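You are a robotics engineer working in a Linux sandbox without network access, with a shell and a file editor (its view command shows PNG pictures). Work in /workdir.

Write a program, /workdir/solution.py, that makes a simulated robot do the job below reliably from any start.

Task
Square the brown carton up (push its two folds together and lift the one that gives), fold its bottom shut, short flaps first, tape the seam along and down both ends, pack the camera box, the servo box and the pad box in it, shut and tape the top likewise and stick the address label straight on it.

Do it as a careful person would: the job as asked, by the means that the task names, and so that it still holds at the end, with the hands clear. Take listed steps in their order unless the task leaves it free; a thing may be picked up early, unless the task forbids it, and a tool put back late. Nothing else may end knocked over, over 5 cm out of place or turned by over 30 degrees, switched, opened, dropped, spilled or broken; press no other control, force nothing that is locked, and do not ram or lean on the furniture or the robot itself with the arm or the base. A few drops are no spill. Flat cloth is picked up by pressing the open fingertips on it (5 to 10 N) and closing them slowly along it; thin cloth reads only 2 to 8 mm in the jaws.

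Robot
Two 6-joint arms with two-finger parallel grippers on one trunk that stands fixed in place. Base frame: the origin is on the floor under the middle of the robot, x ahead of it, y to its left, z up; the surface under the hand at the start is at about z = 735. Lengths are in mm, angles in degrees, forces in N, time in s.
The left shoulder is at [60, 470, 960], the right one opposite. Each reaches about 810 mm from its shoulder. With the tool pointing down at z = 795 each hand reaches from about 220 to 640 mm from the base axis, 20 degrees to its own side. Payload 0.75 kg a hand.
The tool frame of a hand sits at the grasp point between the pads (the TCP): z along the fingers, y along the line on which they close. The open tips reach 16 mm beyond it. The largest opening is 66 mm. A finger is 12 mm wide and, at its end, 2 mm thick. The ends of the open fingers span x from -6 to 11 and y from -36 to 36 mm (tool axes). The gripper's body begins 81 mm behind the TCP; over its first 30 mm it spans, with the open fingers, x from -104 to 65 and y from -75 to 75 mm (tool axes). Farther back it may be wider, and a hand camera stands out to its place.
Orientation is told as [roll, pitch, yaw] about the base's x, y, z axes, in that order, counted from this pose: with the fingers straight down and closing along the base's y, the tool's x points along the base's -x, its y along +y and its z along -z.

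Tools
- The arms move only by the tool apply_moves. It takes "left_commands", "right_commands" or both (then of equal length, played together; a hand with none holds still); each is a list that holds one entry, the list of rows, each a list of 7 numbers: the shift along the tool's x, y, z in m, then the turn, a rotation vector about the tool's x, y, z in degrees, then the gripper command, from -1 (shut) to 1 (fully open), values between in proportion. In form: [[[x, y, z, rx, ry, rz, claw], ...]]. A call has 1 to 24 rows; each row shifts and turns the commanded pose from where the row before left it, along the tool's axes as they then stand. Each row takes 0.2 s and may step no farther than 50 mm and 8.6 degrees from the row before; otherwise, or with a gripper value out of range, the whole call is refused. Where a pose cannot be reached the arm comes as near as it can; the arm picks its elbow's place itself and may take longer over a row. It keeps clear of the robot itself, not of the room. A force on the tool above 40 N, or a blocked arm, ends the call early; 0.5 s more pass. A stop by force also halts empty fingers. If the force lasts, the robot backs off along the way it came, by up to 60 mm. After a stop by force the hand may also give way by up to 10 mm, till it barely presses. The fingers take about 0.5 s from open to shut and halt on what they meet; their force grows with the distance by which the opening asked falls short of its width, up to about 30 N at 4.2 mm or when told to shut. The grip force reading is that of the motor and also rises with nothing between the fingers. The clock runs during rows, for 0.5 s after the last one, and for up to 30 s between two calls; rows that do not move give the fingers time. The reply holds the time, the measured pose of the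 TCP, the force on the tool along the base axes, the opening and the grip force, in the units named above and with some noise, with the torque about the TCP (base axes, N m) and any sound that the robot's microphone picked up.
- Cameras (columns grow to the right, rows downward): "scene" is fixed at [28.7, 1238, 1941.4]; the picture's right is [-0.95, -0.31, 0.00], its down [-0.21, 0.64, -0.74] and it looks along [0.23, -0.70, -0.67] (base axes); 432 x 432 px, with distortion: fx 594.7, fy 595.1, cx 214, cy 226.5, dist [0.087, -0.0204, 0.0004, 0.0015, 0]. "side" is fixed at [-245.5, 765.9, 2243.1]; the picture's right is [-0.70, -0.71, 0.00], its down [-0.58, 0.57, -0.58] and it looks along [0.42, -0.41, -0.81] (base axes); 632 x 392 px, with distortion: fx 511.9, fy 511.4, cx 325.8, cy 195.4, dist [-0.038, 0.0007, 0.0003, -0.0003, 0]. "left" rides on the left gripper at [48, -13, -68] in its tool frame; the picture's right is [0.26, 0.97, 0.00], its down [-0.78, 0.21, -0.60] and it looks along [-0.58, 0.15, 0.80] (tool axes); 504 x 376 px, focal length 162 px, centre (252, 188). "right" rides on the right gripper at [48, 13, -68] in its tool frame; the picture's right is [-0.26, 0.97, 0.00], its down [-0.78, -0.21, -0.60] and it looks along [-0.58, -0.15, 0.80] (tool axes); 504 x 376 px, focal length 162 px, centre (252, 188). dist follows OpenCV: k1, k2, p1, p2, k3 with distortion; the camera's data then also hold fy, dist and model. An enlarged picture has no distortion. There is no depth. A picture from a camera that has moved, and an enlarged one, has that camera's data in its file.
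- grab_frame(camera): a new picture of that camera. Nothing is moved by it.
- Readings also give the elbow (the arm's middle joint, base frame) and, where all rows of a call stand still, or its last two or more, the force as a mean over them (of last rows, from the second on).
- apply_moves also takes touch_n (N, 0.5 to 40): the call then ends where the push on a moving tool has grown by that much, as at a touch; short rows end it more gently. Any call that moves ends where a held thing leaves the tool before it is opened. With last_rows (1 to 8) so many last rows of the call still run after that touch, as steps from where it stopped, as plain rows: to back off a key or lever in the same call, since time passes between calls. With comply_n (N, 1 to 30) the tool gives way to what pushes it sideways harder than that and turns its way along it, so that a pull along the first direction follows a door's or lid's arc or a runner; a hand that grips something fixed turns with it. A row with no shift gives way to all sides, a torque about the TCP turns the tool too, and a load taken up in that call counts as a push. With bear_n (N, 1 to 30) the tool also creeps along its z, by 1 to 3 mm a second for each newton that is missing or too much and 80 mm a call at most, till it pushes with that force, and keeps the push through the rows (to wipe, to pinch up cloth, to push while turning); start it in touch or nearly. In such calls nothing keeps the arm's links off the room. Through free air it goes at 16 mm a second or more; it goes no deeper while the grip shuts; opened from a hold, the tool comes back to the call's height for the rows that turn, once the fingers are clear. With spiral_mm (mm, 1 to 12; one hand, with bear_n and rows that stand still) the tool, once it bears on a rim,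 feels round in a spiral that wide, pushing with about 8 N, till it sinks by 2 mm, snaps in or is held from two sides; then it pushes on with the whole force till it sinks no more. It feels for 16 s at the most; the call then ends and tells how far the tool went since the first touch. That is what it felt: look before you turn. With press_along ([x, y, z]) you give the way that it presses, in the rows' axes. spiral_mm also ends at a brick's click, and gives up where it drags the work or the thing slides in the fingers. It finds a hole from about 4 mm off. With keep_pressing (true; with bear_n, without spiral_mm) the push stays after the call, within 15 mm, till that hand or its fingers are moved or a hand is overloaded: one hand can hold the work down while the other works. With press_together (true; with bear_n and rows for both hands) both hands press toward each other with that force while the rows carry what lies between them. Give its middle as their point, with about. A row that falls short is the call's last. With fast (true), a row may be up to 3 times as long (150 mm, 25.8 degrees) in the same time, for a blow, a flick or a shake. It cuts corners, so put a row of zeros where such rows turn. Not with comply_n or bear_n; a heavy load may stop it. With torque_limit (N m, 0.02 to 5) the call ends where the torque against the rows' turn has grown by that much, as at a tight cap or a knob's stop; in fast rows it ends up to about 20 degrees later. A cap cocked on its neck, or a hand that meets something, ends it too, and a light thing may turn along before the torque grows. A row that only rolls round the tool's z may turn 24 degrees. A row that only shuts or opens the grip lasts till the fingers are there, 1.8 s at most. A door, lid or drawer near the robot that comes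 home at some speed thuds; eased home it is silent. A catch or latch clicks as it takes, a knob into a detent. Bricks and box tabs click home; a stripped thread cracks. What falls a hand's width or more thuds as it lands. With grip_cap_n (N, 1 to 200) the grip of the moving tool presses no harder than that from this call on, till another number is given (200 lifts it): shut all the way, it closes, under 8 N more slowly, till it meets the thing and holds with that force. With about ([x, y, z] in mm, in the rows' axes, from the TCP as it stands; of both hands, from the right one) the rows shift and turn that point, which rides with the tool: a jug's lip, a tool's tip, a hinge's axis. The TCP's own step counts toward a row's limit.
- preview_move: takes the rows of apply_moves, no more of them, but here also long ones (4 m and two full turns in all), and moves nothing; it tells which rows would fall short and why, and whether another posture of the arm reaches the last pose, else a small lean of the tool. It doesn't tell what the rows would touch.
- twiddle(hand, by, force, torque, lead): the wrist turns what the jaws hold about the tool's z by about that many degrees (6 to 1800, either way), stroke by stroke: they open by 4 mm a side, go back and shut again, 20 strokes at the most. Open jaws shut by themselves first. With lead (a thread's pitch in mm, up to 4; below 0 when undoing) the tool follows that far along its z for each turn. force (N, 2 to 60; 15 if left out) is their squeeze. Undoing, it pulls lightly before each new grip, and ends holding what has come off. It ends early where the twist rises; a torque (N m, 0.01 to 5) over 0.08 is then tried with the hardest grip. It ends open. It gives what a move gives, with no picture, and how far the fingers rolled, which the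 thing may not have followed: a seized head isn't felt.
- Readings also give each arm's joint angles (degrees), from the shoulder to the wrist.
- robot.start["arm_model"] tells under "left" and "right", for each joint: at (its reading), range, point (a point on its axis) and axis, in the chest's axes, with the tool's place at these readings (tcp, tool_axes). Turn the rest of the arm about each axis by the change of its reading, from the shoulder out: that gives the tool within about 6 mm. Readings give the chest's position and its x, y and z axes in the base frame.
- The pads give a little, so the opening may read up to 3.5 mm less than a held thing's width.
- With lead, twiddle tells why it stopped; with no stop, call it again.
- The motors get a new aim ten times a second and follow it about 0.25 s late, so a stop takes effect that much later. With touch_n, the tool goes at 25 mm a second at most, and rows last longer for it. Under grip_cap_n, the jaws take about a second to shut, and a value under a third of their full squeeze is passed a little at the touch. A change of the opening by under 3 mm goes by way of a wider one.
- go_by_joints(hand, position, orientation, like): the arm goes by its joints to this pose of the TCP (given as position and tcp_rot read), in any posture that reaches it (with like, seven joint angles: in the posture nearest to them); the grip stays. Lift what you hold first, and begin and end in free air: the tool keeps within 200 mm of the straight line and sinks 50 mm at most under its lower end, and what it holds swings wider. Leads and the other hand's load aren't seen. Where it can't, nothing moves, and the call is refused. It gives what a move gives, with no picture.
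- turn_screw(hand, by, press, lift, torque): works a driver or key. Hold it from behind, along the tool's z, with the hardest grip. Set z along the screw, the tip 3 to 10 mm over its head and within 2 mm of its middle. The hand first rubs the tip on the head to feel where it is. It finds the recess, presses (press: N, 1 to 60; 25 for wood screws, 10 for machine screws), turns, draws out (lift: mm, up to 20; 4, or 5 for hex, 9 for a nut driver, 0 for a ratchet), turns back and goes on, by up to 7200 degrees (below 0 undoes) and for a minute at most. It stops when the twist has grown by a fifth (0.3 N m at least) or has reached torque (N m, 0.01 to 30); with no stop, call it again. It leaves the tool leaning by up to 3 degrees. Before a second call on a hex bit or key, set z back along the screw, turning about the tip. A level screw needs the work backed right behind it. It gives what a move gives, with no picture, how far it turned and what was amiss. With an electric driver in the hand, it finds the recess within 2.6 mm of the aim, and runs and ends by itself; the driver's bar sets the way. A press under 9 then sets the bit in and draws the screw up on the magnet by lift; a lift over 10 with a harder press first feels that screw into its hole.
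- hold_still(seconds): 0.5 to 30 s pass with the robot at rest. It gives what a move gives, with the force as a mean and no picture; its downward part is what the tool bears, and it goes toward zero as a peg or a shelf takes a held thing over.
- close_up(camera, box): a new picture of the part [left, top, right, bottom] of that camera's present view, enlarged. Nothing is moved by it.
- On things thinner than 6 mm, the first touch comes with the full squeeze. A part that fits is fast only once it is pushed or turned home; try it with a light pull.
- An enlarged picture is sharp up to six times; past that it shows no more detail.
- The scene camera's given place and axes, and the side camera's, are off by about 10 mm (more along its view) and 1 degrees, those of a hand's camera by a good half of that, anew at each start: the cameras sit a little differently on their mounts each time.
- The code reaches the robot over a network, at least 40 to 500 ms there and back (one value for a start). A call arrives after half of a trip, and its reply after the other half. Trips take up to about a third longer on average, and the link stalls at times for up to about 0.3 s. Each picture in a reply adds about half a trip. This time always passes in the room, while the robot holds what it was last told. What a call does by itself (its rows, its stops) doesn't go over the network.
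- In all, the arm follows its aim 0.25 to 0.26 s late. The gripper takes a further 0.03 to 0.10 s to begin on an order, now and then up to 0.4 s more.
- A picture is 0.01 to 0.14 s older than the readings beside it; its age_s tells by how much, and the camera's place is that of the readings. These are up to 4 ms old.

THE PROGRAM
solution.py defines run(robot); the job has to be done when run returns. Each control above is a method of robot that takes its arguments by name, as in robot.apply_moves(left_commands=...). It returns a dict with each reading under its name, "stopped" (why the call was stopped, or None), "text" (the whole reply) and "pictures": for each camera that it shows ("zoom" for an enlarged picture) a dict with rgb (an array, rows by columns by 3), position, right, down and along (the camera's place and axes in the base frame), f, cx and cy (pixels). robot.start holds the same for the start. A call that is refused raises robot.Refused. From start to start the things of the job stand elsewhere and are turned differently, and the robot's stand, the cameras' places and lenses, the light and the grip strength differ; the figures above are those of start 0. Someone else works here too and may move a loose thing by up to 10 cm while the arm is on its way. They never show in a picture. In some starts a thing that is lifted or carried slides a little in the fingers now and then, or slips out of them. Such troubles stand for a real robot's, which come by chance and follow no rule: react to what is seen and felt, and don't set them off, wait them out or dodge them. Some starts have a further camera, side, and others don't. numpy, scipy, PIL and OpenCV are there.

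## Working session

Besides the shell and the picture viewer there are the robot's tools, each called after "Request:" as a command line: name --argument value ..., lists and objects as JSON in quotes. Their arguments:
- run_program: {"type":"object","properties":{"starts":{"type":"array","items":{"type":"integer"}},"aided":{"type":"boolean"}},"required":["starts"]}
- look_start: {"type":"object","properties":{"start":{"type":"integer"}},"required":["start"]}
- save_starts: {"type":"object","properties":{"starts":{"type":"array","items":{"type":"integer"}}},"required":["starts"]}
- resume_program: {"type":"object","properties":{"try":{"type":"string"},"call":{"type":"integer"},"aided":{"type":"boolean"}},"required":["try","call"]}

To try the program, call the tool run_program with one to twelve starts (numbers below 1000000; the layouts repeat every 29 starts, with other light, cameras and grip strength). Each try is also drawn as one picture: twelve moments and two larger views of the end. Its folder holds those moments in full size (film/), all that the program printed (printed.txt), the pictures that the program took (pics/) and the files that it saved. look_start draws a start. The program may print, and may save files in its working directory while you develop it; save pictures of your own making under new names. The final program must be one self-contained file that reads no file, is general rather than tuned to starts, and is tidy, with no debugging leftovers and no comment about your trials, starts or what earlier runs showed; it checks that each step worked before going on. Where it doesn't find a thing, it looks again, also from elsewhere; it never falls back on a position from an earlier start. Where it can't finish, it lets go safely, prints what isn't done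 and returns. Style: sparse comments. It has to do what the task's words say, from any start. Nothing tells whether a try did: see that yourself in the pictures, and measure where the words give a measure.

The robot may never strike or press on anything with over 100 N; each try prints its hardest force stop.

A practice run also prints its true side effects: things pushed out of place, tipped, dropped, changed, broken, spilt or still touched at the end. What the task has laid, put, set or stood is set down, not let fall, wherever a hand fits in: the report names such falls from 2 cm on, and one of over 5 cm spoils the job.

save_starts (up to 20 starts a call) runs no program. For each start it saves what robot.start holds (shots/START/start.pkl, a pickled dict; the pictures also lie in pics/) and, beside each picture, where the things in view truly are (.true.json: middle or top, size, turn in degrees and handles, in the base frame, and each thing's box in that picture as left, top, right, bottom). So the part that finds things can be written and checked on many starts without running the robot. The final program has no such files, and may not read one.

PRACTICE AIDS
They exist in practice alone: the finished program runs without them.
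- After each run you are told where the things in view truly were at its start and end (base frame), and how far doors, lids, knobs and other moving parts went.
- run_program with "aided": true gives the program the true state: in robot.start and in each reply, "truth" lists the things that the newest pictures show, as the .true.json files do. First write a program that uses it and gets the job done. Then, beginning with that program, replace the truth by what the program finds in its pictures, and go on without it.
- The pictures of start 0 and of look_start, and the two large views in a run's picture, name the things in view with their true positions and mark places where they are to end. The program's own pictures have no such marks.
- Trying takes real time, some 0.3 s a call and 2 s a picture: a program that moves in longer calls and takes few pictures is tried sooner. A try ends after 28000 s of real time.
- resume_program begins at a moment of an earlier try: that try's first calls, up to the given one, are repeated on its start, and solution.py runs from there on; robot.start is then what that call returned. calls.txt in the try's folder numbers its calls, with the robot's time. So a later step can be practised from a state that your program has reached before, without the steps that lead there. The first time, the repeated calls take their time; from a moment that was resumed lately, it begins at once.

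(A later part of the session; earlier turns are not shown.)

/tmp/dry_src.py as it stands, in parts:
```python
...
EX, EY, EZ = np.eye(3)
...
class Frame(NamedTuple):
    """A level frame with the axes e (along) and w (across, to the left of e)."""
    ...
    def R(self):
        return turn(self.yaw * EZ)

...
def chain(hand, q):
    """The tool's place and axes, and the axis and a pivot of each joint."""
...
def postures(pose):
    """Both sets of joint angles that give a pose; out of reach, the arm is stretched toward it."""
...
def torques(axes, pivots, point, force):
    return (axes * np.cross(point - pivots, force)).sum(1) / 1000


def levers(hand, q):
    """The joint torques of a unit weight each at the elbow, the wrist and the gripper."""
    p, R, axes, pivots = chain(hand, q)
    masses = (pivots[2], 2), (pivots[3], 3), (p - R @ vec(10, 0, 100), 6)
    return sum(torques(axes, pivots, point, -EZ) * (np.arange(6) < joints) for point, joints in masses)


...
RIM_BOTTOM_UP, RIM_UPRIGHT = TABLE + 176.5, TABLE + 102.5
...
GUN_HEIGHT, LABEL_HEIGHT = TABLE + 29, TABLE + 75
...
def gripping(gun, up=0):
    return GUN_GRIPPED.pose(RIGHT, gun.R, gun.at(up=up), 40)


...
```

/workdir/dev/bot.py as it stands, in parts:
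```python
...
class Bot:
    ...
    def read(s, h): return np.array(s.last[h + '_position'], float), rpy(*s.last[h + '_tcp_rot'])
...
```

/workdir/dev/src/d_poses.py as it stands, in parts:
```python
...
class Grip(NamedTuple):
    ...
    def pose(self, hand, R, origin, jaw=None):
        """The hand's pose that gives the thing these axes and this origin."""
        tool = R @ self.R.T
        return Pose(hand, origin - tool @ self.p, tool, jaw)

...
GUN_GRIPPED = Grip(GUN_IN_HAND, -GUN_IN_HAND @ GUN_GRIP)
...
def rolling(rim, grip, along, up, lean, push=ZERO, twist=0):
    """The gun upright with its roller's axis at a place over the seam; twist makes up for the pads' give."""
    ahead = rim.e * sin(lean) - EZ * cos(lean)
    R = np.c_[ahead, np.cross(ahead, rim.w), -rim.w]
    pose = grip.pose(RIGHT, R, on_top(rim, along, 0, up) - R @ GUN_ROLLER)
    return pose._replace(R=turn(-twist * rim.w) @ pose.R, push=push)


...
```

```bash
cd /workdir; W=200 dev/L 084_start1; W=200 dev/L 084_start4
```

```text
## 084_start1/log.txt
===== 0 survey the bench, call 0, 0s, cpu 1
   calibrated (412 198 -109.4) TRUE [412.0, 195.0, 737.0] -110.0 tilt 0 lW=2
   find tape gun (515 -129 6.2) TRUE [511.0, -131.0, 764.0] 5.0 tilt 0
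   find label (415 -287 1.6) TRUE [415.0, -287.0, 810.0] -89.0 tilt 0
   find camera box (349 497 27.2) TRUE [352.0, 493.0, 752.0] 26.0 tilt 0
   find servo box (379 400 9.8) TRUE [380.0, 396.0, 755.0] 8.0 tilt 0
   find pad box (488 381 147.6) TRUE [489.0, 375.0, 751.0] -33.0 tilt 0
   plan (380 0 -34.0) (546 -147 6.2) edge 150.0
===== 1 make room for the carton, call 84, 104s, cpu 16
   find tape gun (514 -130 6.1) TRUE [511.0, -131.0, 764.0] 5.0 tilt 0
===== 2 lay the carton ready, call 102, 150s, cpu 16
   plan_flat  (410 240 -90.0)
   plan_box camera box (349 497 27.2)
   plan_box servo box (496 485 9.8)
   find servo box (379 400 9.3) TRUE [380.0, 396.0, 755.0] 8.0 tilt 0
   find servo box (496 485 24.1) TRUE [499.0, 480.0, 755.0] 23.0 tilt 0
   plan_box servo box (496 485 24.1)
   plan_box pad box (588 381 147.6)
   find pad box (487 380 147.5) TRUE [489.0, 375.0, 751.0] -33.0 tilt 0
   find pad box (587 383 149.8) TRUE [588.0, 377.0, 751.0] -31.0 tilt 0
   plan_box pad box (587 383 149.8)
   find carton (412 198 -109.5) TRUE [412.0, 195.0, 737.0] -110.0 tilt 0 lW=2
   find carton (410 243 -90.7) TRUE [410.0, 237.0, 737.0] -91.0 tilt 0 lW=2
   plan_flat  (410 243 -90.7)
   plan_box camera box (349 497 27.2)
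   plan_box servo box (496 485 24.1)
   plan_box pad box (587 383 149.8)
===== 3 square the carton, call 146, 213s, cpu 24
   plan_flat  (410 243 -90.7)
   plan_box camera box (349 497 27.2)
   plan_box servo box (496 485 24.1)
   plan_box pad box (587 383 149.8)
   find carton (410 241 -90.6) TRUE [410.0, 237.0, 737.0] -91.0 tilt 0 lW=2
   lying (408 251 -90.1) 38.4 TRUE [408.0, 244.0, 737.0] -91.0 tilt 0 lW=38
   lying (410 249 -90.0) 92.2 TRUE [411.0, 245.0, 737.0] -91.0 tilt 0 lW=92
===== 4 stand it bottom up, call 193, 315s, cpu 31
   lying (410 249 -90.0) 92.3 TRUE [411.0, 245.0, 737.0] -91.0 tilt 0 lW=92
   locate (380 31 -88.5) [ 2.1 -0.9 -1.7 -0.7] TRUE (379 28 -89) z861 lW=87
===== 5 fold the short bottom flaps, call 216, 356s, cpu 33
   locate (380 30 -88.9) [-0.  83.5 -2.6 84.5] TRUE (378 28 -89) z861 lB=86 lW=89 rB=86
===== 6 move it beside the gun, call 238, 408s, cpu 35
   locate (379 7 -34.1) [-0.7 83.9 -2.2 84.5] TRUE (378 3 -35) z861 lB=85 lW=87 rB=86
===== 7 fold the long bottom flaps, call 252, 434s, cpu 36
   locate (384 11 -36.5) [49.4 88.7 51.4 88. ] TRUE (382 6 -37) z861 bB=51 fB=49 lB=88 lW=89 rB=88
===== 8 tape the bottom, call 270, 470s, cpu 37
   locate (384 11 -36.5) [49.4 89.6 51.3 88. ] TRUE (382 6 -37) z861 bB=51 fB=49 lB=88 lW=89 rB=88
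   find tape gun (549 -148 6.3) TRUE [546.0, -149.0, 764.0] 6.0 tilt 0
  . 284 490s a  r [ 516 -168  944] e[  -8.5   -8.5 -136.9] r5.3 F[ 2  1 -4] o21.9  STOP stopped in row 5 (right hand): the arm was blocked; the commanded pose is now the measured one 
   TROUBLE stopped in row 5 (right hand): the arm was blocked; the commanded pose is now the measured one ['tape:1657', 'take_gun:1589', 'go:710']
  . 287 495s a  r [ 509 -175  877] e[ -5.2  -6.  -45.5] r3.0 F[ 2  2 -3] o21.9  STOP stopped in row 3 (right hand): the arm was blocked; the commanded pose is now the measured one 
   in_hand [ 2.3 -0.9 -4.9]
   in_hand [-0.   0.2 -0. ]
   locate (384 11 -36.5) [49.3 90.9 51.8 88. ] TRUE (382 6 -37) z861 bB=51 fB=49 lB=88 lW=89 rB=88
   find tape gun (544 -147 7.9) TRUE [542.0, -148.0, 764.0] 7.0 tilt 0
  . 312 529s a  r [ 512 -168  944] e[ -10.7   -9.6 -133.3] r5.7 F[ 2  1 -3] o21.9  STOP stopped in row 5 (right hand): the arm was blocked; the commanded pose is now the measured one 
   TROUBLE stopped in row 5 (right hand): the arm was blocked; the commanded pose is now the measured one ['tape:1657', 'take_gun:1589', 'go:710']
   in_hand [-0.3 -0.1 -1.6]
   in_hand [ 0.1 -0.3 -0. ]
   locate (384 11 -36.5) [49.4 88.9 51.5 88. ] TRUE (382 6 -37) z861 bB=51 fB=49 lB=88 lW=89 rB=88
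   find tape gun (548 -147 7.7) TRUE [546.0, -149.0, 764.0] 7.0 tilt 0
  . 340 567s a  r [ 516 -168  944] e[ -12.1  -10.5 -146.2] r6.4 F[ 2  2 -4] o21.7  STOP stopped in row 5 (right hand): the arm was blocked; the commanded pose is now the measured one 
   TROUBLE stopped in row 5 (right hand): the arm was blocked; the commanded pose is now the measured one ['tape:1657', 'take_gun:1589', 'go:710']
  . 343 571s a  r [ 506 -177  868] e[ -5.   -7.3 -44.7] r2.9 F[ 2  1 -2] o21.7  STOP stopped in row 3 (right hand): the arm was blocked; the commanded pose is now the measured one 
   in_hand [ 1.2  1.9 -1.8]
   in_hand [-0.2  0.5 -0.1]
===== FAILED tape the bottom
## 084_start4/log.txt
===== 0 survey the bench, call 0, 0s, cpu 1
   calibrated (534 182 -89.2) TRUE [535.0, 175.0, 737.0] -90.0 tilt 0 lW=2
   find tape gun (547 -181 3.1) TRUE [544.0, -186.0, 764.0] 2.0 tilt 0
   find label (504 -330 0.9) TRUE [503.0, -335.0, 810.0] -90.0 tilt 0
   find camera box (737 386 -6.6) TRUE [738.0, 374.0, 752.0] -7.0 tilt 0
   find servo box (444 462 118.7) TRUE [447.0, 454.0, 755.0] 118.0 tilt 0
   find pad box (554 379 112.5) TRUE [556.0, 370.0, 751.0] -69.0 tilt 0
   plan (410 -30 -40.0) (555 -194 3.1) edge 325.0
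===== 1 make room for the carton, call 86, 97s, cpu 15
   find tape gun (547 -180 3.0) TRUE [544.0, -186.0, 764.0] 2.0 tilt 0
===== 2 lay the carton ready, call 104, 138s, cpu 16
   plan_flat  (450 195 -90.0)
   plan_box servo box (417 433 118.7)
   find servo box (443 461 118.9) TRUE [447.0, 454.0, 755.0] 118.0 tilt 0
   find servo box (417 433 114.3) TRUE [421.0, 426.0, 755.0] 114.0 tilt 0
   plan_box servo box (417 433 114.3)
   plan_box camera box (607 480 -6.6)
   find camera box (734 385 -6.8) TRUE [738.0, 374.0, 752.0] -7.0 tilt 0
   find camera box (603 478 0.7) TRUE [608.0, 469.0, 752.0] 0.0 tilt 0
   plan_box camera box (603 478 0.7)
   plan_box pad box (510 411 112.5)
   find pad box (553 379 111.9) TRUE [556.0, 370.0, 751.0] -69.0 tilt 0
   find pad box (511 411 115.1) TRUE [514.0, 402.0, 751.0] -66.0 tilt 0
   plan_box pad box (511 411 115.1)
   find carton (535 183 -89.2) TRUE [535.0, 175.0, 737.0] -90.0 tilt 0 lW=2
   find carton (459 194 -90.4) TRUE [459.0, 186.0, 737.0] -91.0 tilt 0 lW=2
   plan_flat  (459 194 -90.4)
   plan_box camera box (603 478 0.7)
   plan_box servo box (417 433 114.3)
   plan_box pad box (511 411 115.1)
===== 3 square the carton, call 161, 210s, cpu 23
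   plan_flat  (459 194 -90.4)
   plan_box camera box (603 478 0.7)
   plan_box servo box (417 433 114.3)
   plan_box pad box (511 411 115.1)
   find carton (459 193 -90.4) TRUE [459.0, 186.0, 737.0] -91.0 tilt 0 lW=2
   lying (459 204 -90.5) 39.1 TRUE [460.0, 194.0, 737.0] -91.0 tilt 0 lW=38
   lying (462 206 -88.7) 91.1 TRUE [463.0, 198.0, 737.0] -89.0 tilt 0 lW=92
===== 4 stand it bottom up, call 208, 309s, cpu 30
   lying (462 206 -88.6) 91.1 TRUE [463.0, 198.0, 737.0] -89.0 tilt 0 lW=92
   locate (414 0 -87.6) [-0.5 -2.   0.1 -0. ] TRUE (412 -5 -88) z861 lW=86
===== 5 fold the short bottom flaps, call 229, 344s, cpu 32
   locate (415 0 -87.5) [-0.5 85.6 -1.8 85.5] TRUE (413 -7 -88) z861 lB=86 lW=88 rB=86
===== 6 move it beside the gun, call 251, 394s, cpu 34
   locate (407 -24 -40.4) [-1.6 83.5  0.3 85.5] TRUE (404 -31 -41) z861 lB=85 lW=87 rB=86
===== 7 fold the long bottom flaps, call 264, 417s, cpu 35
   locate (412 -20 -42.8) [50.5 87.4 51.7 88. ] TRUE (410 -27 -43) z861 bB=50 fB=50 lB=88 lW=89 rB=88
===== 8 tape the bottom, call 282, 451s, cpu 37
   locate (412 -19 -42.8) [50.5 87.4 51.5 88. ] TRUE (410 -27 -43) z861 bB=50 fB=50 lB=88 lW=89 rB=88
   find tape gun (557 -196 2.7) TRUE [554.0, -201.0, 764.0] 2.0 tilt 0
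   in_hand [ 1.5 -3.9 -7.3]
   in_hand [ 2.4 -0.7 -1.2]
   in_hand [ 0.   1.4 -0.2]
  . 332 549s a  r [ 415  -17 1167] e[-201.6  191.9 -184.3] r27.6 F[-1 -3 -3] o22.8  STOP stopped in row 3 (right hand): the arm was blocked; the commanded pose is now the measured one 
   TROUBLE stopped in row 3 (right hand): the arm was blocked; the commanded pose is now the measured one ['tape:1666', 'roll:1606', 'go:710']
  . 335 553s a  r [ 195  159 1033] e[ -4.1  10.4 -54.6] r4.4 F[ 0  0 -3] o22.8  STOP stopped in row 2 (right hand): the arm was blocked; the commanded pose is now the measured one 
   in_hand [-0.4  1.6 -0.1]
  . 337 555s a  r [ 486  -86 1150] e[-259.6  224.1 -218.4] r37.7 F[-1 -5 -4] o22.4  STOP stopped in row 4 (right hand): the arm was blocked; the commanded pose is now the measured one 
  . 338 557s g  r [ 226  131 1060] e[  -0.1    7.5 -117.2] r10.6 F[ 1 -2 -4] o22.4  STOP stopped (right hand): the arm was blocked; the commanded pose is now the measured one 
   locate (420 -26 -42.6) [87.5 90.  88.  90. ] TRUE (419 -35 -43) z861 bB=90 fB=90 lB=90 lW=89 rB=90
  . 343 561s g  r [ 225  128 1071] e[   0.5    9.5 -117.7] r10.5 F[ 0 -2 -2] o22.4  STOP stopped (right hand): the arm was blocked; the commanded pose is now the measured one 
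   TROUBLE stopped (right hand): the arm was blocked; the commanded pose is now the measured one ['tape:1657', 'take_gun:1588', 'grip_gun:1555']
   in_hand [ 0.6 -0.6 -2. ]
  . 350 576s a  r [ 553 -239 1022] e[  5.7  -2.6 162.4] r88.5 F[ 6  2 -5] o21.8   REACH right hand out of reach, approached as far as the arm can: row 9 (row 9: the arm can't take that pose from this 
   locate (460 -61 -36.8) [87.  90.  85.4 90. ] TRUE (467 -79 -38) z861 bB=90 fB=90 lB=90 lW=89 rB=90
   TROUBLE in find the tape gun is nowhere to be seen
   TROUBLE the tape gun is nowhere to be seen ['tape:1657', 'take_gun:1588', 'grip_gun:1555']
   in_hand [-6.2 -0.5 18.4]
   in_hand [-0.  -0.7  0.2]
===== FAILED tape the bottom
```

```bash
cd /workdir; for s in 0 3; do W=200 dev/L 084_start$s | grep -E "=====|TROUBLE|STOP|REACH|REFUSED|in_hand|label_on"; done
```

```text
===== 0 survey the bench, call 0, 0s, cpu 1
   REFUSED go_by_joints it found no way there; nothing moved
===== 1 make room for the carton, call 84, 93s, cpu 18
===== 2 lay the carton ready, call 84, 93s, cpu 18
===== 3 square the carton, call 123, 152s, cpu 27
===== 4 stand it bottom up, call 170, 248s, cpu 34
===== 5 fold the short bottom flaps, call 191, 282s, cpu 37
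   TROUBLE a short flap still stands ['fold_short_flaps:1494']
   TROUBLE a short flap still stands ['fold_short_flaps:1494']
===== 6 move it beside the gun, call 265, 440s, cpu 43
===== 7 fold the long bottom flaps, call 278, 462s, cpu 43
===== 8 tape the bottom, call 296, 495s, cpu 45
   in_hand [-1.7  1.1 -1.6]
   in_hand [ 2.7 -0.3 -1.8]
   in_hand [0.3 0.6 0.2]
   in_hand [ 1.3  0.6 -0.5]
   in_hand [ 0.5  1.  -2.9]
===== 9 turn it upright, call 364, 618s, cpu 49
===== 10 line it up, call 383, 656s, cpu 51
===== 11 open the top, call 383, 656s, cpu 51
===== 12 pack the camera box, call 403, 693s, cpu 52
   in_hand [ 1.1  4.1 -0. ]
===== 13 pack the servo box, call 429, 728s, cpu 54
   in_hand [-2.9  6.5  2.8]
===== 14 pack the pad box, call 456, 762s, cpu 56
   in_hand [0.9 1.1 0.1]
===== 15 fold the short top flaps, call 482, 796s, cpu 57
===== 16 fold the long top flaps, call 506, 848s, cpu 60
===== 17 tape the top, call 526, 887s, cpu 62
   in_hand [ 4.1 -0.5 -3.4]
   in_hand [ 8.6 -4.3 -1.8]
   in_hand [-0.2  2.2 -0.2]
   in_hand [ 4.9 -1.4 -5.3]
   in_hand [  5.4   5.5 -26.5]
===== 18 stick the label on, call 595, 1014s, cpu 66
   label_on None TRUE [498.0, -450.0, 810.0] -100.0 tilt 0
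   label_on [ 20.4 -32.7   1.5] TRUE [380.0, -33.0, 841.0] -121.0 tilt 2
   label_on [ 22.5 -33.9   2. ] TRUE [381.0, -36.0, 840.0] -120.0 tilt 0
===== END call 651, 1124s
===== 0 survey the bench, call 0, 0s, cpu 1
   REFUSED go_by_joints it found no way there; nothing moved
   REFUSED go_by_joints it found no way there; nothing moved
===== 1 make room for the carton, call 87, 87s, cpu 17
===== 2 lay the carton ready, call 87, 87s, cpu 17
===== 3 square the carton, call 170, 199s, cpu 31
===== 4 stand it bottom up, call 217, 288s, cpu 38
===== 5 fold the short bottom flaps, call 237, 318s, cpu 40
===== 6 move it beside the gun, call 259, 365s, cpu 43
===== 7 fold the long bottom flaps, call 273, 388s, cpu 43
===== 8 tape the bottom, call 291, 418s, cpu 45
   in_hand [ 2.  -2.4 -0.6]
   in_hand [ 1.2 -1.6  0.1]
   in_hand [ 0.5  0.7 -0.3]
   in_hand [-1.   1.8 -1. ]
   in_hand [ 1.1 -1.5 -1.2]
===== 9 turn it upright, call 360, 536s, cpu 50
===== 10 line it up, call 379, 572s, cpu 51
===== 11 open the top, call 379, 572s, cpu 51
===== 12 pack the camera box, call 399, 607s, cpu 52
   in_hand [-0.4 -0.7  0. ]
===== 13 pack the servo box, call 425, 638s, cpu 54
   in_hand [ 1.2  0.5 -1.4]
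===== 14 pack the pad box, call 452, 669s, cpu 55
   in_hand [-0.4  2.4  1.1]
===== 15 fold the short top flaps, call 479, 702s, cpu 57
===== 16 fold the long top flaps, call 503, 752s, cpu 60
===== 17 tape the top, call 523, 788s, cpu 62
   in_hand [ 1.2 -1.3 -0.4]
   in_hand [ 1.9 -2.3 -0.4]
   in_hand [-0.6  2.7 -0.7]
   in_hand [ 2.6 -0.9 -3.2]
   in_hand [ 0.  -2.1 -0.7]
===== 18 stick the label on, call 592, 904s, cpu 67
   label_on None TRUE [378.0, -461.0, 810.0] -71.0 tilt 0
   label_on [ 14.9 -30.1  -0.2] TRUE [376.0, -17.0, 840.0] -125.0 tilt 0
   label_on [ 16.5 -31.9  -0.2] TRUE [376.0, -19.0, 840.0] -125.0 tilt 0
===== END call 648, 1009s
```

```bash
cd /workdir; W=150 dev/L 084_start1 1 1 a | grep "^  \."; W=150 dev/L 084_start1 8 8 a | grep "^  \." | head -22; echo; W=150 dev/L 084_start4 8 8 a | grep "^  \." | head -64
```

```text
  . 85 123s a  r [ 340 -340 1020] e[0.4 0.9 1.5] r1.4 F[4 1 1] o40.1   
  . 86 125s g  r [ 431 -241  972] e[-1.4 -0.3 -0.3] r0.4 F[-3 -3  0] o40.1   
  . 87 127s g  r [ 482 -149  854] e[-1.4  0.1 -0.6] r0.3 F[-6 -4  1] o40.1   
  . 91 131s a  r [ 481 -150  794] e[-1.6  0.9  0.8] r0.1 F[2 1 1] o40.1   
  . 92 132s a  r [ 481 -150  764] e[-1.3  1.2 -1.2] r0.1 F[1 2 1] o40.1   
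  . 93 134s a  r [ 481 -150  764] e[-1.3  1.2 -1.9] r0.1 F[ 0 -1  6] o21.6   
  . 94 136s a  r [ 513 -167  776] e[-1.  -0.8 -1.7] r0.7 F[-7 -4 -4] o21.6   
  . 95 137s a  r [ 513 -167  774] e[ 2.4  0.8 -1. ] r0.3 F[ 2  1 -3] o21.6   
  . 96 139s a  r [ 513 -167  761] e[3.1 1.  2.2] r0.7 F[-3 -1 -1] o21.6   
  . 97 140s a  r [ 513 -167  763] e[ 1.2 -0.9 -0.1] r0.3 F[ 2  2 -3] o21.7   
  . 98 142s a  r [ 513 -167  763] e[ 1.1 -1.2  0.4] r0.3 F[ 0  0 -2] o39.8   
  . 99 144s a  r [ 513 -167  894] e[ 0.4 -1.4  2.4] r0.3 F[ 0  1 -2] o39.8   
  . 100 146s g  r [ 444 -248  993] e[ 1.3 -1.5  1.4] r0.3 F[5 3 1] o39.8   
  . 101 148s g  r [ 340 -340 1020] e[ 1.2 -0.8  0.7] r0.3 F[3 3 2] o39.8   
  . 102 150s a  r [ 340 -340 1020] e[ 0.7 -1.7  0.9] r0.4 F[4 2 1] o65.8   
  . 275 478s a  r [ 330 -320 1040] e[-2.2 -0.2  0.5] r0.6 F[2 0 0] o40.1   
  . 276 480s g  r [ 438 -269  969] e[ 0.4  0.2 -0.2] r0.2 F[-4 -1 -1] o40.1   
  . 277 482s g  r [ 513 -167  854] e[-0.8 -1.2 -1.3] r0.6 F[-6 -3  0] o40.1   
  . 281 485s a  r [ 516 -168  794] e[ 0.7 -1.7 -3. ] r0.6 F[0 0 1] o40.1   
  . 282 487s a  r [ 516 -168  764] e[ 0.2 -2.3 -1.1] r0.1 F[2 0 2] o40.1   
  . 283 489s a  r [ 516 -168  764] e[ 0.1 -2.2 -2.4] r0.1 F[0 0 6] o22.0   
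  . 284 490s a  r [ 516 -168  944] e[  -8.5   -8.5 -136.9] r5.3 F[ 2  1 -4] o21.9  STOP stopped in row 5 (right hand): the arm was blocked; the comman
  . 285 492s a  l [ 326  340 1102] e[-0.5  0.4  3.6] r0.8 F[ 1 -1 -3] o65.9   
  . 286 493s g  l [ 330  320 1040] e[ 0.3 -0.4  1.3] r0.4 F[0 0 2] o65.9   
  . 287 495s a  r [ 509 -175  877] e[ -5.2  -6.  -45.5] r3.0 F[ 2  2 -3] o21.9  STOP stopped in row 3 (right hand): the arm was blocked; the commanded
  . 290 498s a  r [ 511 -167  803] e[ 2.5  3.2 14.3] r1.4 F[ 7  4 -6] o21.9   
  . 291 499s a  r [ 511 -167  773] e[0.8 1.6 6.3] r1.0 F[-2 -1 -2] o21.9   
  . 292 501s a  r [ 511 -167  760] e[-0.1  1.3  5.5] r0.8 F[-3 -1 -3] o21.9   
  . 293 502s a  r [ 511 -167  762] e[-1.5  0.5  3.1] r0.4 F[ 3  2 -6] o21.9   
  . 294 504s a  r [ 511 -167  762] e[-1.6  0.5  3.6] r0.4 F[ 3  2 -3] o39.8   
  . 295 506s a  r [ 511 -167  893] e[-0.4  4.3 13.1] r1.6 F[ 0  0 -3] o39.8   
  . 296 508s g  r [ 431 -271  979] e[-0.5 -0.   0.8] r0.1 F[5 1 0] o39.8   
  . 297 509s g  r [ 330 -320 1040] e[-0.9  0.5  1.4] r0.3 F[5 1 0] o39.8   
  . 298 511s a  r [ 330 -320 1040] e[-1.4  0.   1.3] r0.4 F[4 0 0] o65.9   
  . 303 516s a  r [ 330 -320 1040] e[-2.2 -0.2  1. ] r0.4 F[4 0 0] o39.9   
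  . 304 518s g  r [ 438 -269  969] e[-0.  -0.   0.4] r0.2 F[-4 -1  0] o39.9   
  . 305 520s g  r [ 513 -167  854] e[-0.8 -0.6 -0.9] r0.5 F[-6 -4  0] o39.9   

  . 287 458s a  r [ 330 -320 1040] e[-2.   0.   1.6] r0.6 F[2 1 0] o40.0   
  . 288 460s g  r [ 434 -287  964] e[0.5 0.2 0.1] r0.1 F[-4 -1 -1] o40.0   
  . 289 462s g  r [ 520 -212  854] e[-0.1  0.1 -0.7] r0.2 F[-5 -2  1] o40.0   
  . 293 464s a  r [ 523 -214  794] e[-0.1 -2.2 -0.5] r0.5 F[0 1 2] o40.0   
  . 294 466s a  r [ 523 -214  764] e[-0.7 -1.4 -2. ] r0.4 F[ 0 -1  2] o40.0   
  . 295 467s a  r [ 523 -214  764] e[-0.3 -1.  -2.5] r0.1 F[2 1 9] o21.7   
  . 296 469s a  r [ 523 -214  944] e[-1.2 -1.3  5. ] r0.4 F[-1  0 -7] o21.7   
  . 297 475s a  r [ 550 -247 1157] e[ 0.6 -1.2 -1.9] r0.4 F[-3 -3 -4] o21.7   
  . 298 478s a  r [ 561 -157 1160] e[ 1.  -0.5 -2.2] r0.3 F[-4 -2 -4] o21.7   
  . 299 480s g  l [ 376   15 1021] e[ 0.   0.1 -0.2] r0.0 F[-3  5 -2] o66.1   
  . 300 482s a  l [376  15 941] e[-0.4 -2.3  8.6] r1.2 F[-1  0  8] o66.0   
  . 301 484s a  l [376  15 930] e[-0.4 -3.2 -1. ] r0.4 F[-2  3 32] o64.8   
  . 302 486s a  r [ 608 -201 1008] e[ 0.4 -1.6 -1.8] r0.6 F[-5 -2 -3] o21.7   
  . 304 488s a  r [ 600 -188 1009] e[-0.4  0.   2.4] r0.5 F[ 0  0 -7] o21.7   
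  . 305 489s a  r [ 593 -181 1009] e[ 1.9 -3.5  2. ] r0.5 F[ 6  1 -6] o21.7   
  . 306 492s a  r [ 593 -181 1044] e[ 1.8 -2.8  0.1] r0.5 F[ 4 -3 -9] o23.0 HEARD rip, rip  
  . 307 494s a  r [ 594 -182 1044] e[-0.2  0.3  2.4] r0.3 F[ 1  1 -7] o21.9   
  . 308 498s a  r [ 516 -110 1109] e[-0.1 -1.3  1.9] r0.3 F[ 5  2 -5] o21.8   
  . 310 500s a  r [ 517 -109 1106] e[-1.  -0.5  3.1] r0.7 F[-5 -3 -5] o21.8   
  . 311 504s a  r [ 469  -65 1106] e[ 0.  -2.7  1.6] r0.2 F[4 2 1] o21.8 HEARD rip, rip, rip  
  . 312 506s a  l [365  25 971] e[ 0.1  1.7 -3. ] r0.5 F[ 0  1 -4] o66.0   
  . 313 510s a  l [484  83 991] e[0.3 0.8 0.2] r0.1 F[-6  4 -1] o0.0   
  . 314 512s a  r [ 428  -28 1106] e[ 2.8 -1.2  2. ] r0.8 F[-2 -4  5] o21.8 HEARD rip  
  . 315 515s a  r [ 385   13 1106] e[ 2.7 -1.2  1.7] r1.1 F[-1 -4  7] o21.8 HEARD rip, rip  
  . 316 517s a  r [ 344   51 1104] e[ 2.4 -0.3  1.5] r1.1 F[ 0 -5  7] o21.8 HEARD rip  
  . 317 521s a  l [467   3 929] e[ 0.3 -0.6  0.1] r0.5 F[-4  6 24] o0.0   
  . 318 523s a  r [ 304   87 1100] e[ 3.  -1.4  0.6] r1.3 F[ 1 -5  6] o21.8 HEARD rip  
  . 319 528s a  r [ 215  171 1011] e[-0.  -0.7 -2.5] r0.1 F[ 0 -6 -4] o21.8   
  . 321 530s a  r [ 217  166 1011] e[-0.1 -0.1  2.3] r0.4 F[ 0  7 -6] o21.8   
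  . 322 533s a  r [217 166 981] e[-2.  -0.3 -1.8] r0.5 F[-4  5 -2] o22.8 HEARD rip, rip, rip  
  . 323 535s a  r [212 171 981] e[-0.7 -0.8 -3.4] r0.6 F[ 0 -6 -2] o22.8   
  . 324 536s a  r [ 228  156 1019] e[ 0.  -1.1  2. ] r0.2 F[ 0  8 -6] o22.8   
  . 325 537s a  r [ 217  167 1019] e[-1.  -0.1 -2.8] r0.2 F[ 0 -7 -4] o22.8   
  . 326 539s a  r [ 206  177 1019] e[-0.9 -0.4 -3.2] r0.3 F[ 0 -6 -3] o22.8   
  . 327 540s a  r [ 195  187 1019] e[-1.5 -0.6 -3.1] r0.3 F[ 0 -7 -3] o22.8 HEARD snap  
  . 328 541s a  r [ 198  185 1037] e[  1.3   2.2 -17.5] r1.5 F[ 0 11 -8] o22.8   
  . 329 543s a  l [507  48 991] e[-0.1  0.8  2. ] r0.3 F[ 1 -1 -2] o0.0   
  . 330 546s g  l [ 330  320 1040] e[ 0.3 -0.  -0. ] r0.3 F[5 0 1] o0.0   
  . 331 548s a  l [ 330  320 1040] e[0.1 0.3 0.3] r0.5 F[ 4  0 -1] o66.1   
  . 332 549s a  r [ 415  -17 1167] e[-201.6  191.9 -184.3] r27.6 F[-1 -3 -3] o22.8  STOP stopped in row 3 (right hand): the arm was blocked; the comma
  . 333 550s a  l [ 329  339 1101] e[-0.2  1.1  4.1] r0.9 F[ 1 -1 -3] o66.1   
  . 334 552s g  l [ 330  320 1040] e[-0.2 -0.1  1.3] r0.3 F[0 1 2] o66.1   
  . 335 553s a  r [ 195  159 1033] e[ -4.1  10.4 -54.6] r4.4 F[ 0  0 -3] o22.8  STOP stopped in row 2 (right hand): the arm was blocked; the commanded
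  . 337 555s a  r [ 486  -86 1150] e[-259.6  224.1 -218.4] r37.7 F[-1 -5 -4] o22.4  STOP stopped in row 4 (right hand): the arm was blocked; the comma
  . 338 557s g  r [ 226  131 1060] e[  -0.1    7.5 -117.2] r10.6 F[ 1 -2 -4] o22.4  STOP stopped (right hand): the arm was blocked; the commanded pose
  . 343 561s g  r [ 225  128 1071] e[   0.5    9.5 -117.7] r10.5 F[ 0 -2 -2] o22.4  STOP stopped (right hand): the arm was blocked; the commanded pose
  . 344 562s a  l [ 328  339 1101] e[-0.1  0.8  4.3] r0.7 F[ 1  0 -3] o66.1   
  . 345 563s g  l [ 330  320 1040] e[ 0.3 -0.1  2. ] r0.3 F[0 0 3] o66.1   
  . 346 565s a  r [ 208  122 1006] e[-0.4 -0.  20.7] r1.7 F[ 1  6 -5] o22.4   
  . 348 571s a  r [ 474  -78 1142] e[-0.3 -1.  13.4] r1.7 F[-3 -3 -4] o22.1   
  . 349 573s a  r [ 571 -161 1164] e[ 1.1 -0.8 10.9] r1.5 F[-5 -2 -6] o21.8   
  . 350 576s a  r [ 553 -239 1022] e[  5.7  -2.6 162.4] r88.5 F[ 6  2 -5] o21.8   REACH right hand out of reach, approached as far as the arm can: row
  . 351 580s g  r [ 330 -320 1040] e[-3.  -1.8 -3.8] r0.3 F[ 0  0 -7] o21.7   
  . 352 582s a  r [ 330 -320 1040] e[-3.4 -0.4  0.9] r1.0 F[ 1  0 -3] o65.9 HEARD thud  
  . 357 586s a  r [ 330 -320 1040] e[-3.  -0.3  2.4] r1.0 F[ 0  0 -2] o39.9   
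  . 358 588s g  r [ 435 -288  964] e[0.8 0.2 2.9] r0.5 F[-4 -1 -1] o39.9   
  . 359 590s g  r [ 523 -214  854] e[2.9 0.4 5.4] r0.8 F[-6 -4  2] o39.9   
  . 366 596s g  r [ 445 -269  971] e[0.9 0.1 7.1] r1.1 F[5 2 0] o39.9   
  . 367 598s g  r [ 340 -340 1020] e[0.4 0.1 4. ] r0.8 F[3 1 2] o39.9   
  . 368 600s a  r [ 340 -340 1020] e[ 0.  -0.7  3.2] r0.7 F[1 2 1] o66.0   
  . 372 604s g  r [ 300 -500 1020] e[-0.4  0.5  2.5] r0.4 F[4 0 1] o66.0   
  . 376 609s g  r [ 440 -200 1020] e[ 0.5 -0.7  3. ] r0.4 F[-4 -3 -3] o66.0   
  . 380 614s g  r [ 300 -150 1020] e[ 0.4 -1.2  6.2] r0.6 F[2 4 1] o66.0   
  . 384 618s g  r [ 480 -440 1020] e[-0.3 -0.1 -0.3] r0.3 F[-1  0  1] o66.0   
```

View /workdir/runs/084_start4/film.png

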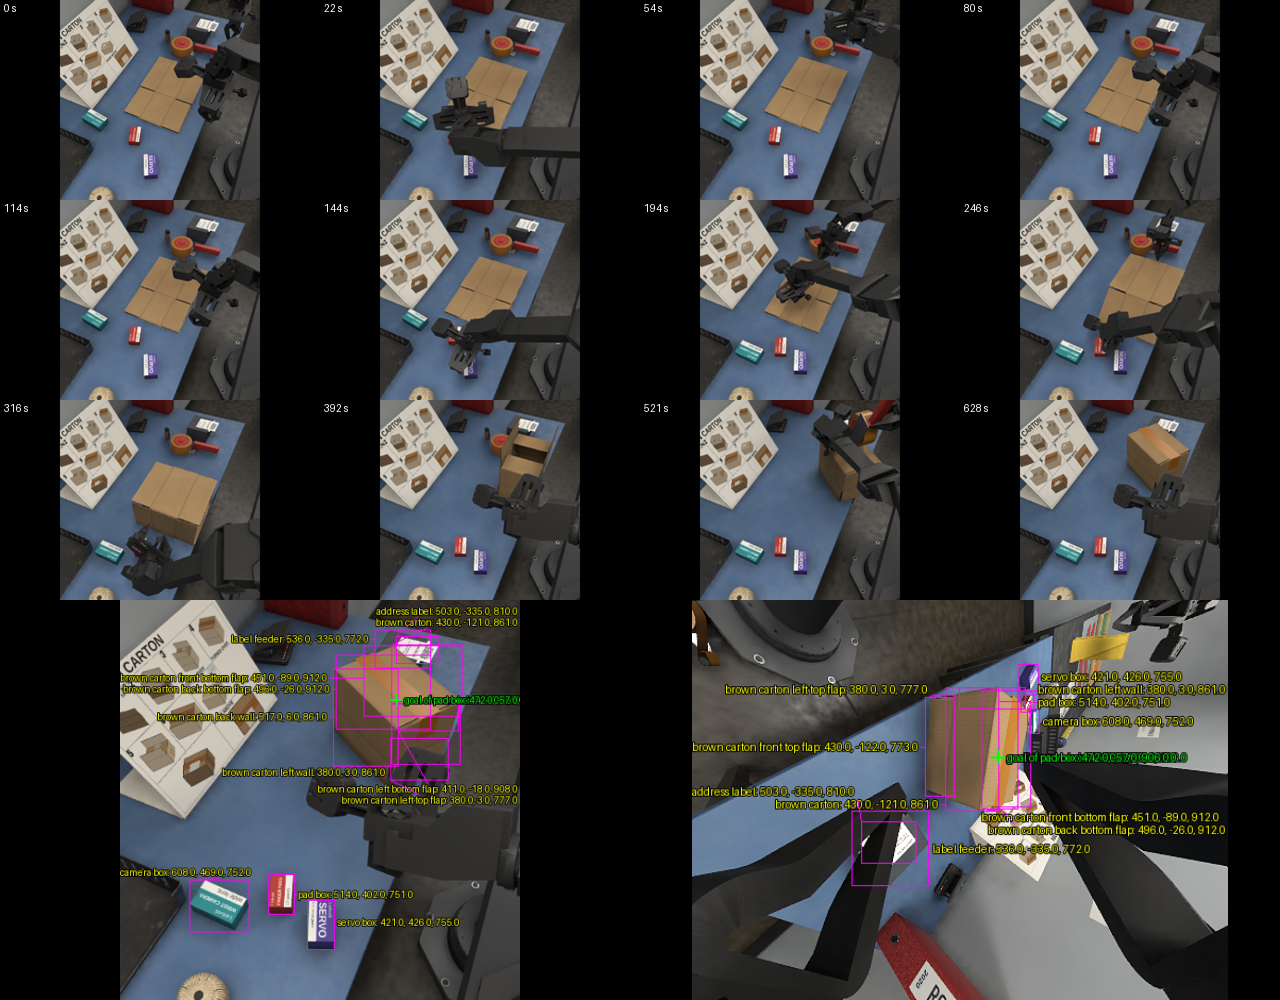

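```bash
cd /workdir; cat dev/dry2.py; cat > /tmp/tq.py <<'E'
import sys,glob
src=''.join(open(f).read() for f in sorted(glob.glob('/workdir/dev/src/[a-f]_*.py')))
exec(src)
def tq(pose, w=4.2, k=0):
    q=postures(pose)[k]; p,R,axes,piv=chain(pose.hand,q)
    base,elbow,wrist=piv[0],piv[2],piv[3]
    ms=[(.79,base+.74*(elbow-base)),(.32,elbow+.35*(wrist-elbow)),(.415,elbow+.84*(wrist-elbow)),(.115,wrist+47*R[:,2]),(.42,wrist+112*R[:,2]),(.17,wrist+150*R[:,2]),(w/9.81,p+60*R[:,0])]
    t=sum(torques(axes,piv,c,-m*9.81*EZ) for m,c in ms)
    return '%.2f own %.3f load %.2f q2 %.0f'%(t[1],levers(pose.hand,q)[1],torques(axes,piv,p+60*R[:,0],-w*EZ)[1],q[1])
if __name__=='__main__':
  for n,g in (('s1',Frame(549,-148,6.3,GUN_HEIGHT)),('s1 orig',Frame(514,-130,6.3,GUN_HEIGHT)),('s4',Frame(557,-196,2.7,GUN_HEIGHT)),('s3',Frame(482,-271,4,GUN_HEIGHT))):
    for up in (0,60,180): print(n,up,tq(gripping(g,up)))
  for n,rim in (('s4',Frame(412,-19,-42.8,RIM_BOTTOM_UP)),('s0b',Frame(384,11,-36.5,RIM_BOTTOM_UP)),('s0t',Frame(381,13,-35,RIM_UPRIGHT))):
    for at in ((170,70,0),(150,-42,-30),(125,-10,-30),(127,18,-20),(105,18,0),(0,10,12),(-105,10,25),(-130,14,50),(-125,-46,62),(-150,-45,45),(-195,-45,45),(-205,-35,40),(-190,60,10)):
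        p=rolling(rim,GUN_GRIPPED,*at); print(n,at,p.p.round(),tq(p))
E
python3 /tmp/tq.py; for s in 0 3; do W=150 dev/L 084_start$s 8 8 a | grep -A7 -E "snap"| grep " r \[" ;  W=150 dev/L 084_start$s 17 17 a | grep -A7 -E "snap"| grep " r \["; done
```

```text
import sys, json, glob, traceback
src = ''.join(open(f).read() for f in sorted(glob.glob('/workdir/dev/src/[a-f]_*.py')))
open('/tmp/dry_src.py','w').write(src); exec(compile(src, '/tmp/dry_src.py', 'exec'))
np.set_printoptions(precision=0, suppress=True)
def layout(n):
    T = {}
    for f in glob.glob(f'/workdir/shots/{n}/pics/*.true.json'):
        for t in json.load(open(f))['things']: T[t['name']] = t
    g = lambda k, d: (*T[k]['centre'][:2], T[k]['yaw']) if k in T else d
    P = {'carton': g('brown carton', (435, 105, -90)), 'tape gun': g('red tape gun', (450, -270, 2)), 'label': g('address label', None), **{b: g(b, None) for b in BOXES}}
    P['label'] = (*P['label'][:2], P['label'][2] + 90)
    tw = g('ball of twine', None)
    return {k: Frame(*v, KINDS[k].z) for k, v in P.items()}, tw, (tw[0] - 200 if tw else np.clip(P['carton'][0] - 200, 185, 335))
fit = lambda views, shape, look, guess, *a, **k: (vec(*guess), vec(.9, .9))
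class Dry(Job):
    def __init__(s, n):
        s.true, s.tw, s.edge = layout(n); s.rig = Rig(SIDE); s.arms = {h: Arm(h, s.rig) for h in SIDE}; s.t = 0
        Body.__init__ = lambda *a: None; Job.__init__(s, None); s.heard = type('H', (list,), dict(clear=lambda s: None))(['rip']); s.worst = {}
        for h in SIDE: s.arms[h].restart(postures(lookout(h))[0], lookout(h))
    def joints(s, h): return s.arms[h].q
    def opening(s, h):
        f = sys._getframe(2).f_locals
        return s.arms[h].jaw or (f['width'] - 1.5 if 'width' in f else 21)
    def watch(s, h, q, kind):
        a = s.arms[h]; p = forward(h, q).opened(a.jaw); pts = hand_points(p); ign = ['carton'] if kind == 'go' else []
        if h in s.held: name, grip = s.held[h]; pts = np.vstack([pts, carried_points(p, grip, KINDS[name].bulk)[::3]]); ign.append(name)
        o = s.arms[OTHER[h]].goal
        G = {k: distance(v, pts).min() for k, v in s.bench.bulk.items() if k not in ign and k != 'robot'}; G['other'] = distance(placed(GRIPPER, o.R, o.p), pts).min()
        G['reach'] = 606 - norm(wrist_reach(p)); G['limit'] = headroom(q) + 3
        for k, v in G.items():
            if v < 4:
                fr = [f.name for f in traceback.extract_stack() if f.filename == '/tmp/dry_src.py' and f.name not in ('go', 'travel', 'approach', 'swing', '<genexpr>', 'approach_both', 'roll', 'jaws')]
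                key = (fr[-1] if fr else '', h[0], kind, k); s.worst[key] = min(s.worst.get(key, 9), v)
    def send(s, tracks):
        for i in range(len(next(iter(tracks.values())))):
            for h, t in tracks.items(): s.arms[h].row(*t[i])
            for h in tracks:
                if i % 2 == 0: s.watch(h, s.arms[h].q, 'go')
            s.t += .2
    def jump(s, h, q):
        for k in between(s.arms[h].q, q, 5): s.watch(h, k, 'jump')
        s.arms[h].restart(q, forward(h, q)); s.t += 2; return True
    def call(s, *a, **k): pass
    def look(s, *a): return []
    def view(s, *a): return None
    def calibrate(s): s.note('carton', s.true['carton']); return []
    def find(s, name, views=None): return s.note(name, s.places.get(name) or s.true[name])
    def fit_carton(s, shape, guesses, *a): x = vec(*s.carton[:3], *guesses[0]); s.bench.bulk['carton'] = shape(x); return x
    def in_hand(s, *a): return ZERO
    def spot(s, *a): return None
    def label_on(s, *a): s.k = getattr(s, 'k', 0) + 1; return vec(5, -32, 0) if s.k > 1 else None
def fake_map(b, views):
    del b.bulk['unknown']; b.edge = job.edge
    b.bulk['sheet'] = [upright(block(100, 380, 250, 100), max(job.edge + 500, 780), 0, 860)]
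    if job.tw: b.bulk['twine'] = [upright(disc(40, 70), *job.tw[:2], 770)]
Bench.map = fake_map
EXPECT = {('grip_gun', 'tape gun'), ('lower_gun', 'tape gun'), ('slide_box', 'box'), ('pack', 'box'), ('lay_label', 'label')}
for n in map(int, sys.argv[1:]):
    job = Dry(n); out = []
    for i, (name, step, *args) in enumerate(job.steps()):
        before = dict(job.places); job.worst = {}
        try: step(*args)
        except Trouble as e: out.append(f'{i} TROUBLE {e} {[f"{f.name}:{f.lineno}" for f in traceback.extract_tb(e.__traceback__)][1:3]}'); break
        moved = [f'{k.split()[0]}->({v.x:.0f},{v.y:.0f})' for k, v in job.places.items() if k in before and not v.near(before[k], 3, 2)]
        w = [f'{"/".join(k)}={v:.0f}' for k, v in job.worst.items() if not (k[2] == 'go' and any(k[0] == a and b in k[3] for a, b in EXPECT))]
        if moved or w: out.append(f'{i} ' + ' '.join(moved + w))
    print(f'## {n} edge {job.edge:.0f} station {job.station[:3]} {job.t:.0f}s | ' + ' | '.join(out), flush=True)
s1 0 11.10 own 1.360 load 2.52 q2 53
s1 60 10.98 own 1.347 load 2.52 q2 48
s1 180 10.85 own 1.332 load 2.52 q2 43
s1 orig 0 10.73 own 1.315 load 2.44 q2 49
s1 orig 60 10.59 own 1.299 load 2.44 q2 44
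s1 orig 180 10.41 own 1.278 load 2.44 q2 37
s4 0 10.74 own 1.315 load 2.45 q2 49
s4 60 10.60 own 1.299 load 2.45 q2 44
s4 180 10.43 own 1.278 load 2.45 q2 37
s3 0 8.75 own 1.063 load 2.03 q2 34
s3 60 8.50 own 1.033 load 2.03 q2 26
s3 180 8.11 own 0.988 load 2.03 q2 16
s4 (170, 70, 0) [ 561. -157. 1160.] 8.70 own 1.007 load 2.46 q2 10
s4 (150, -42, -30) [ 608. -200. 1008.] 9.68 own 1.143 load 2.46 q2 28
s4 (125, -10, -30) [ 589. -183. 1040.] 9.34 own 1.098 load 2.44 q2 23
s4 (127, 18, -20) [ 572. -167. 1086.] 9.00 own 1.051 load 2.44 q2 17
s4 (105, 18, 0) [ 513. -112. 1108.] 8.47 own 0.972 load 2.42 q2 11
s4 (0, 10, 12) [ 408.  -16. 1103.] 8.35 own 0.957 load 2.39 q2 10
s4 (-105, 10, 25) [ 302.   83. 1097.] 9.19 own 1.079 load 2.45 q2 18
s4 (-130, 14, 50) [ 232.  147. 1066.] 10.20 own 1.227 load 2.52 q2 30
s4 (-125, -46, 62) [217. 162. 979.] 10.69 own 1.292 load 2.54 q2 40
s4 (-150, -45, 45) [ 227.  152. 1016.] 10.44 own 1.256 load 2.54 q2 35
s4 (-195, -45, 45) [ 194.  183. 1016.] 10.97 own 1.329 load 2.62 q2 40
s4 (-205, -35, 40) [ 196.  181. 1035.] 10.90 own 1.317 load 2.62 q2 38
s4 (-190, 60, 10) [ 274.  109. 1153.] 9.45 own 1.113 load 2.53 q2 18
s0b (170, 70, 0) [ 547. -109. 1160.] 9.08 own 1.056 load 2.52 q2 14
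s0b (150, -42, -30) [ 598. -148. 1008.] 10.06 own 1.193 load 2.53 q2 31
s0b (125, -10, -30) [ 578. -133. 1040.] 9.72 own 1.147 load 2.50 q2 26
s0b (127, 18, -20) [ 559. -119. 1086.] 9.37 own 1.099 load 2.50 q2 20
s0b (105, 18, 0) [ 495.  -71. 1108.] 8.78 own 1.012 load 2.47 q2 13
s0b (0, 10, 12) [ 380.   14. 1103.] 8.52 own 0.976 load 2.43 q2 11
s0b (-105, 10, 25) [ 263.  100. 1097.] 9.20 own 1.077 load 2.47 q2 18
s0b (-130, 14, 50) [ 187.  157. 1066.] 10.12 own 1.213 load 2.53 q2 28
s0b (-125, -46, 62) [170. 169. 979.] 10.60 own 1.277 load 2.54 q2 39
s0b (-150, -45, 45) [ 181.  161. 1016.] 10.36 own 1.242 load 2.55 q2 34
s0b (-195, -45, 45) [ 145.  188. 1016.] 10.86 own 1.310 load 2.62 q2 39
s0b (-205, -35, 40) [ 148.  186. 1035.] 10.78 own 1.299 load 2.62 q2 36
s0b (-190, 60, 10) [ 232.  123. 1153.] 9.41 own 1.105 load 2.54 q2 17
s0t (170, 70, 0) [ 547. -103. 1086.] 9.39 own 1.094 load 2.53 q2 20
s0t (150, -42, -30) [ 599. -140.  934.] 10.45 own 1.241 load 2.55 q2 41
s0t (125, -10, -30) [ 579. -126.  966.] 10.11 own 1.196 load 2.52 q2 35
s0t (127, 18, -20) [ 560. -112. 1012.] 9.75 own 1.146 load 2.51 q2 28
s0t (105, 18, 0) [ 494.  -66. 1034.] 9.14 own 1.057 load 2.48 q2 21
s0t (0, 10, 12) [ 377.   16. 1029.] 8.83 own 1.013 load 2.43 q2 19
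s0t (-105, 10, 25) [ 258.   99. 1023.] 9.40 own 1.099 load 2.47 q2 24
s0t (-130, 14, 50) [181. 153. 992.] 10.26 own 1.226 load 2.52 q2 35
s0t (-125, -46, 62) [163. 166. 905.] 10.74 own 1.291 load 2.53 q2 47
s0t (-150, -45, 45) [174. 158. 942.] 10.51 own 1.257 load 2.53 q2 41
s0t (-195, -45, 45) [138. 183. 942.] 10.96 own 1.319 load 2.60 q2 45
s0t (-205, -35, 40) [140. 182. 961.] 10.88 own 1.307 load 2.60 q2 43
s0t (-190, 60, 10) [ 226.  121. 1079.] 9.51 own 1.115 load 2.53 q2 21
  . 341 581s a  r [ 144  186 1017] e[-2.  -1.  -1.8] r0.6 F[ 1 -6 -3] o23.1 HEARD snap  
  . 342 582s a  r [ 147  184 1036] e[ 0.4 -1.3  6.8] r0.6 F[ 0  2 -7] o23.1   
  . 346 592s a  r [ 386   10 1164] e[ 0.1 -2.2  2.3] r0.3 F[ 3  5 -3] o21.9   
  . 572 975s a  r [111 182 951] e[ 1.1 -0.3 -4.7] r0.6 F[ 2 -7 -2] o22.3 HEARD snap  
  . 573 976s a  r [114 180 970] e[2.5 1.  0.8] r0.2 F[ 0  7 -7] o22.1   
  . 577 986s a  r [ 382   12 1101] e[-0.1 -1.  -0.9] r0.7 F[ 2  2 -6] o21.5   
  . 337 501s a  r [ 139  203 1019] e[ 0.2 -0.8 -2.6] r0.4 F[ 1 -7 -4] o22.6 HEARD snap  
  . 338 502s a  r [ 142  201 1037] e[ 0.7 -0.8  6.1] r0.4 F[-1  1 -7] o22.6   
  . 342 511s a  r [ 390   12 1166] e[ 1.8 -0.9  1.1] r0.7 F[ 2  5 -4] o22.2   
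  . 569 870s a  r [123 196 944] e[ 1.7  0.5 -3.7] r0.7 F[ 1 -6 -3] o22.7 HEARD snap  
  . 570 871s a  r [126 194 963] e[ 3.5 -0.9  3.5] r0.3 F[ 0  6 -7] o22.2   
  . 574 880s a  r [ 381   15 1092] e[ 1.7 -1.1 -1.3] r0.6 F[ 3  4 -6] o22.0   
```

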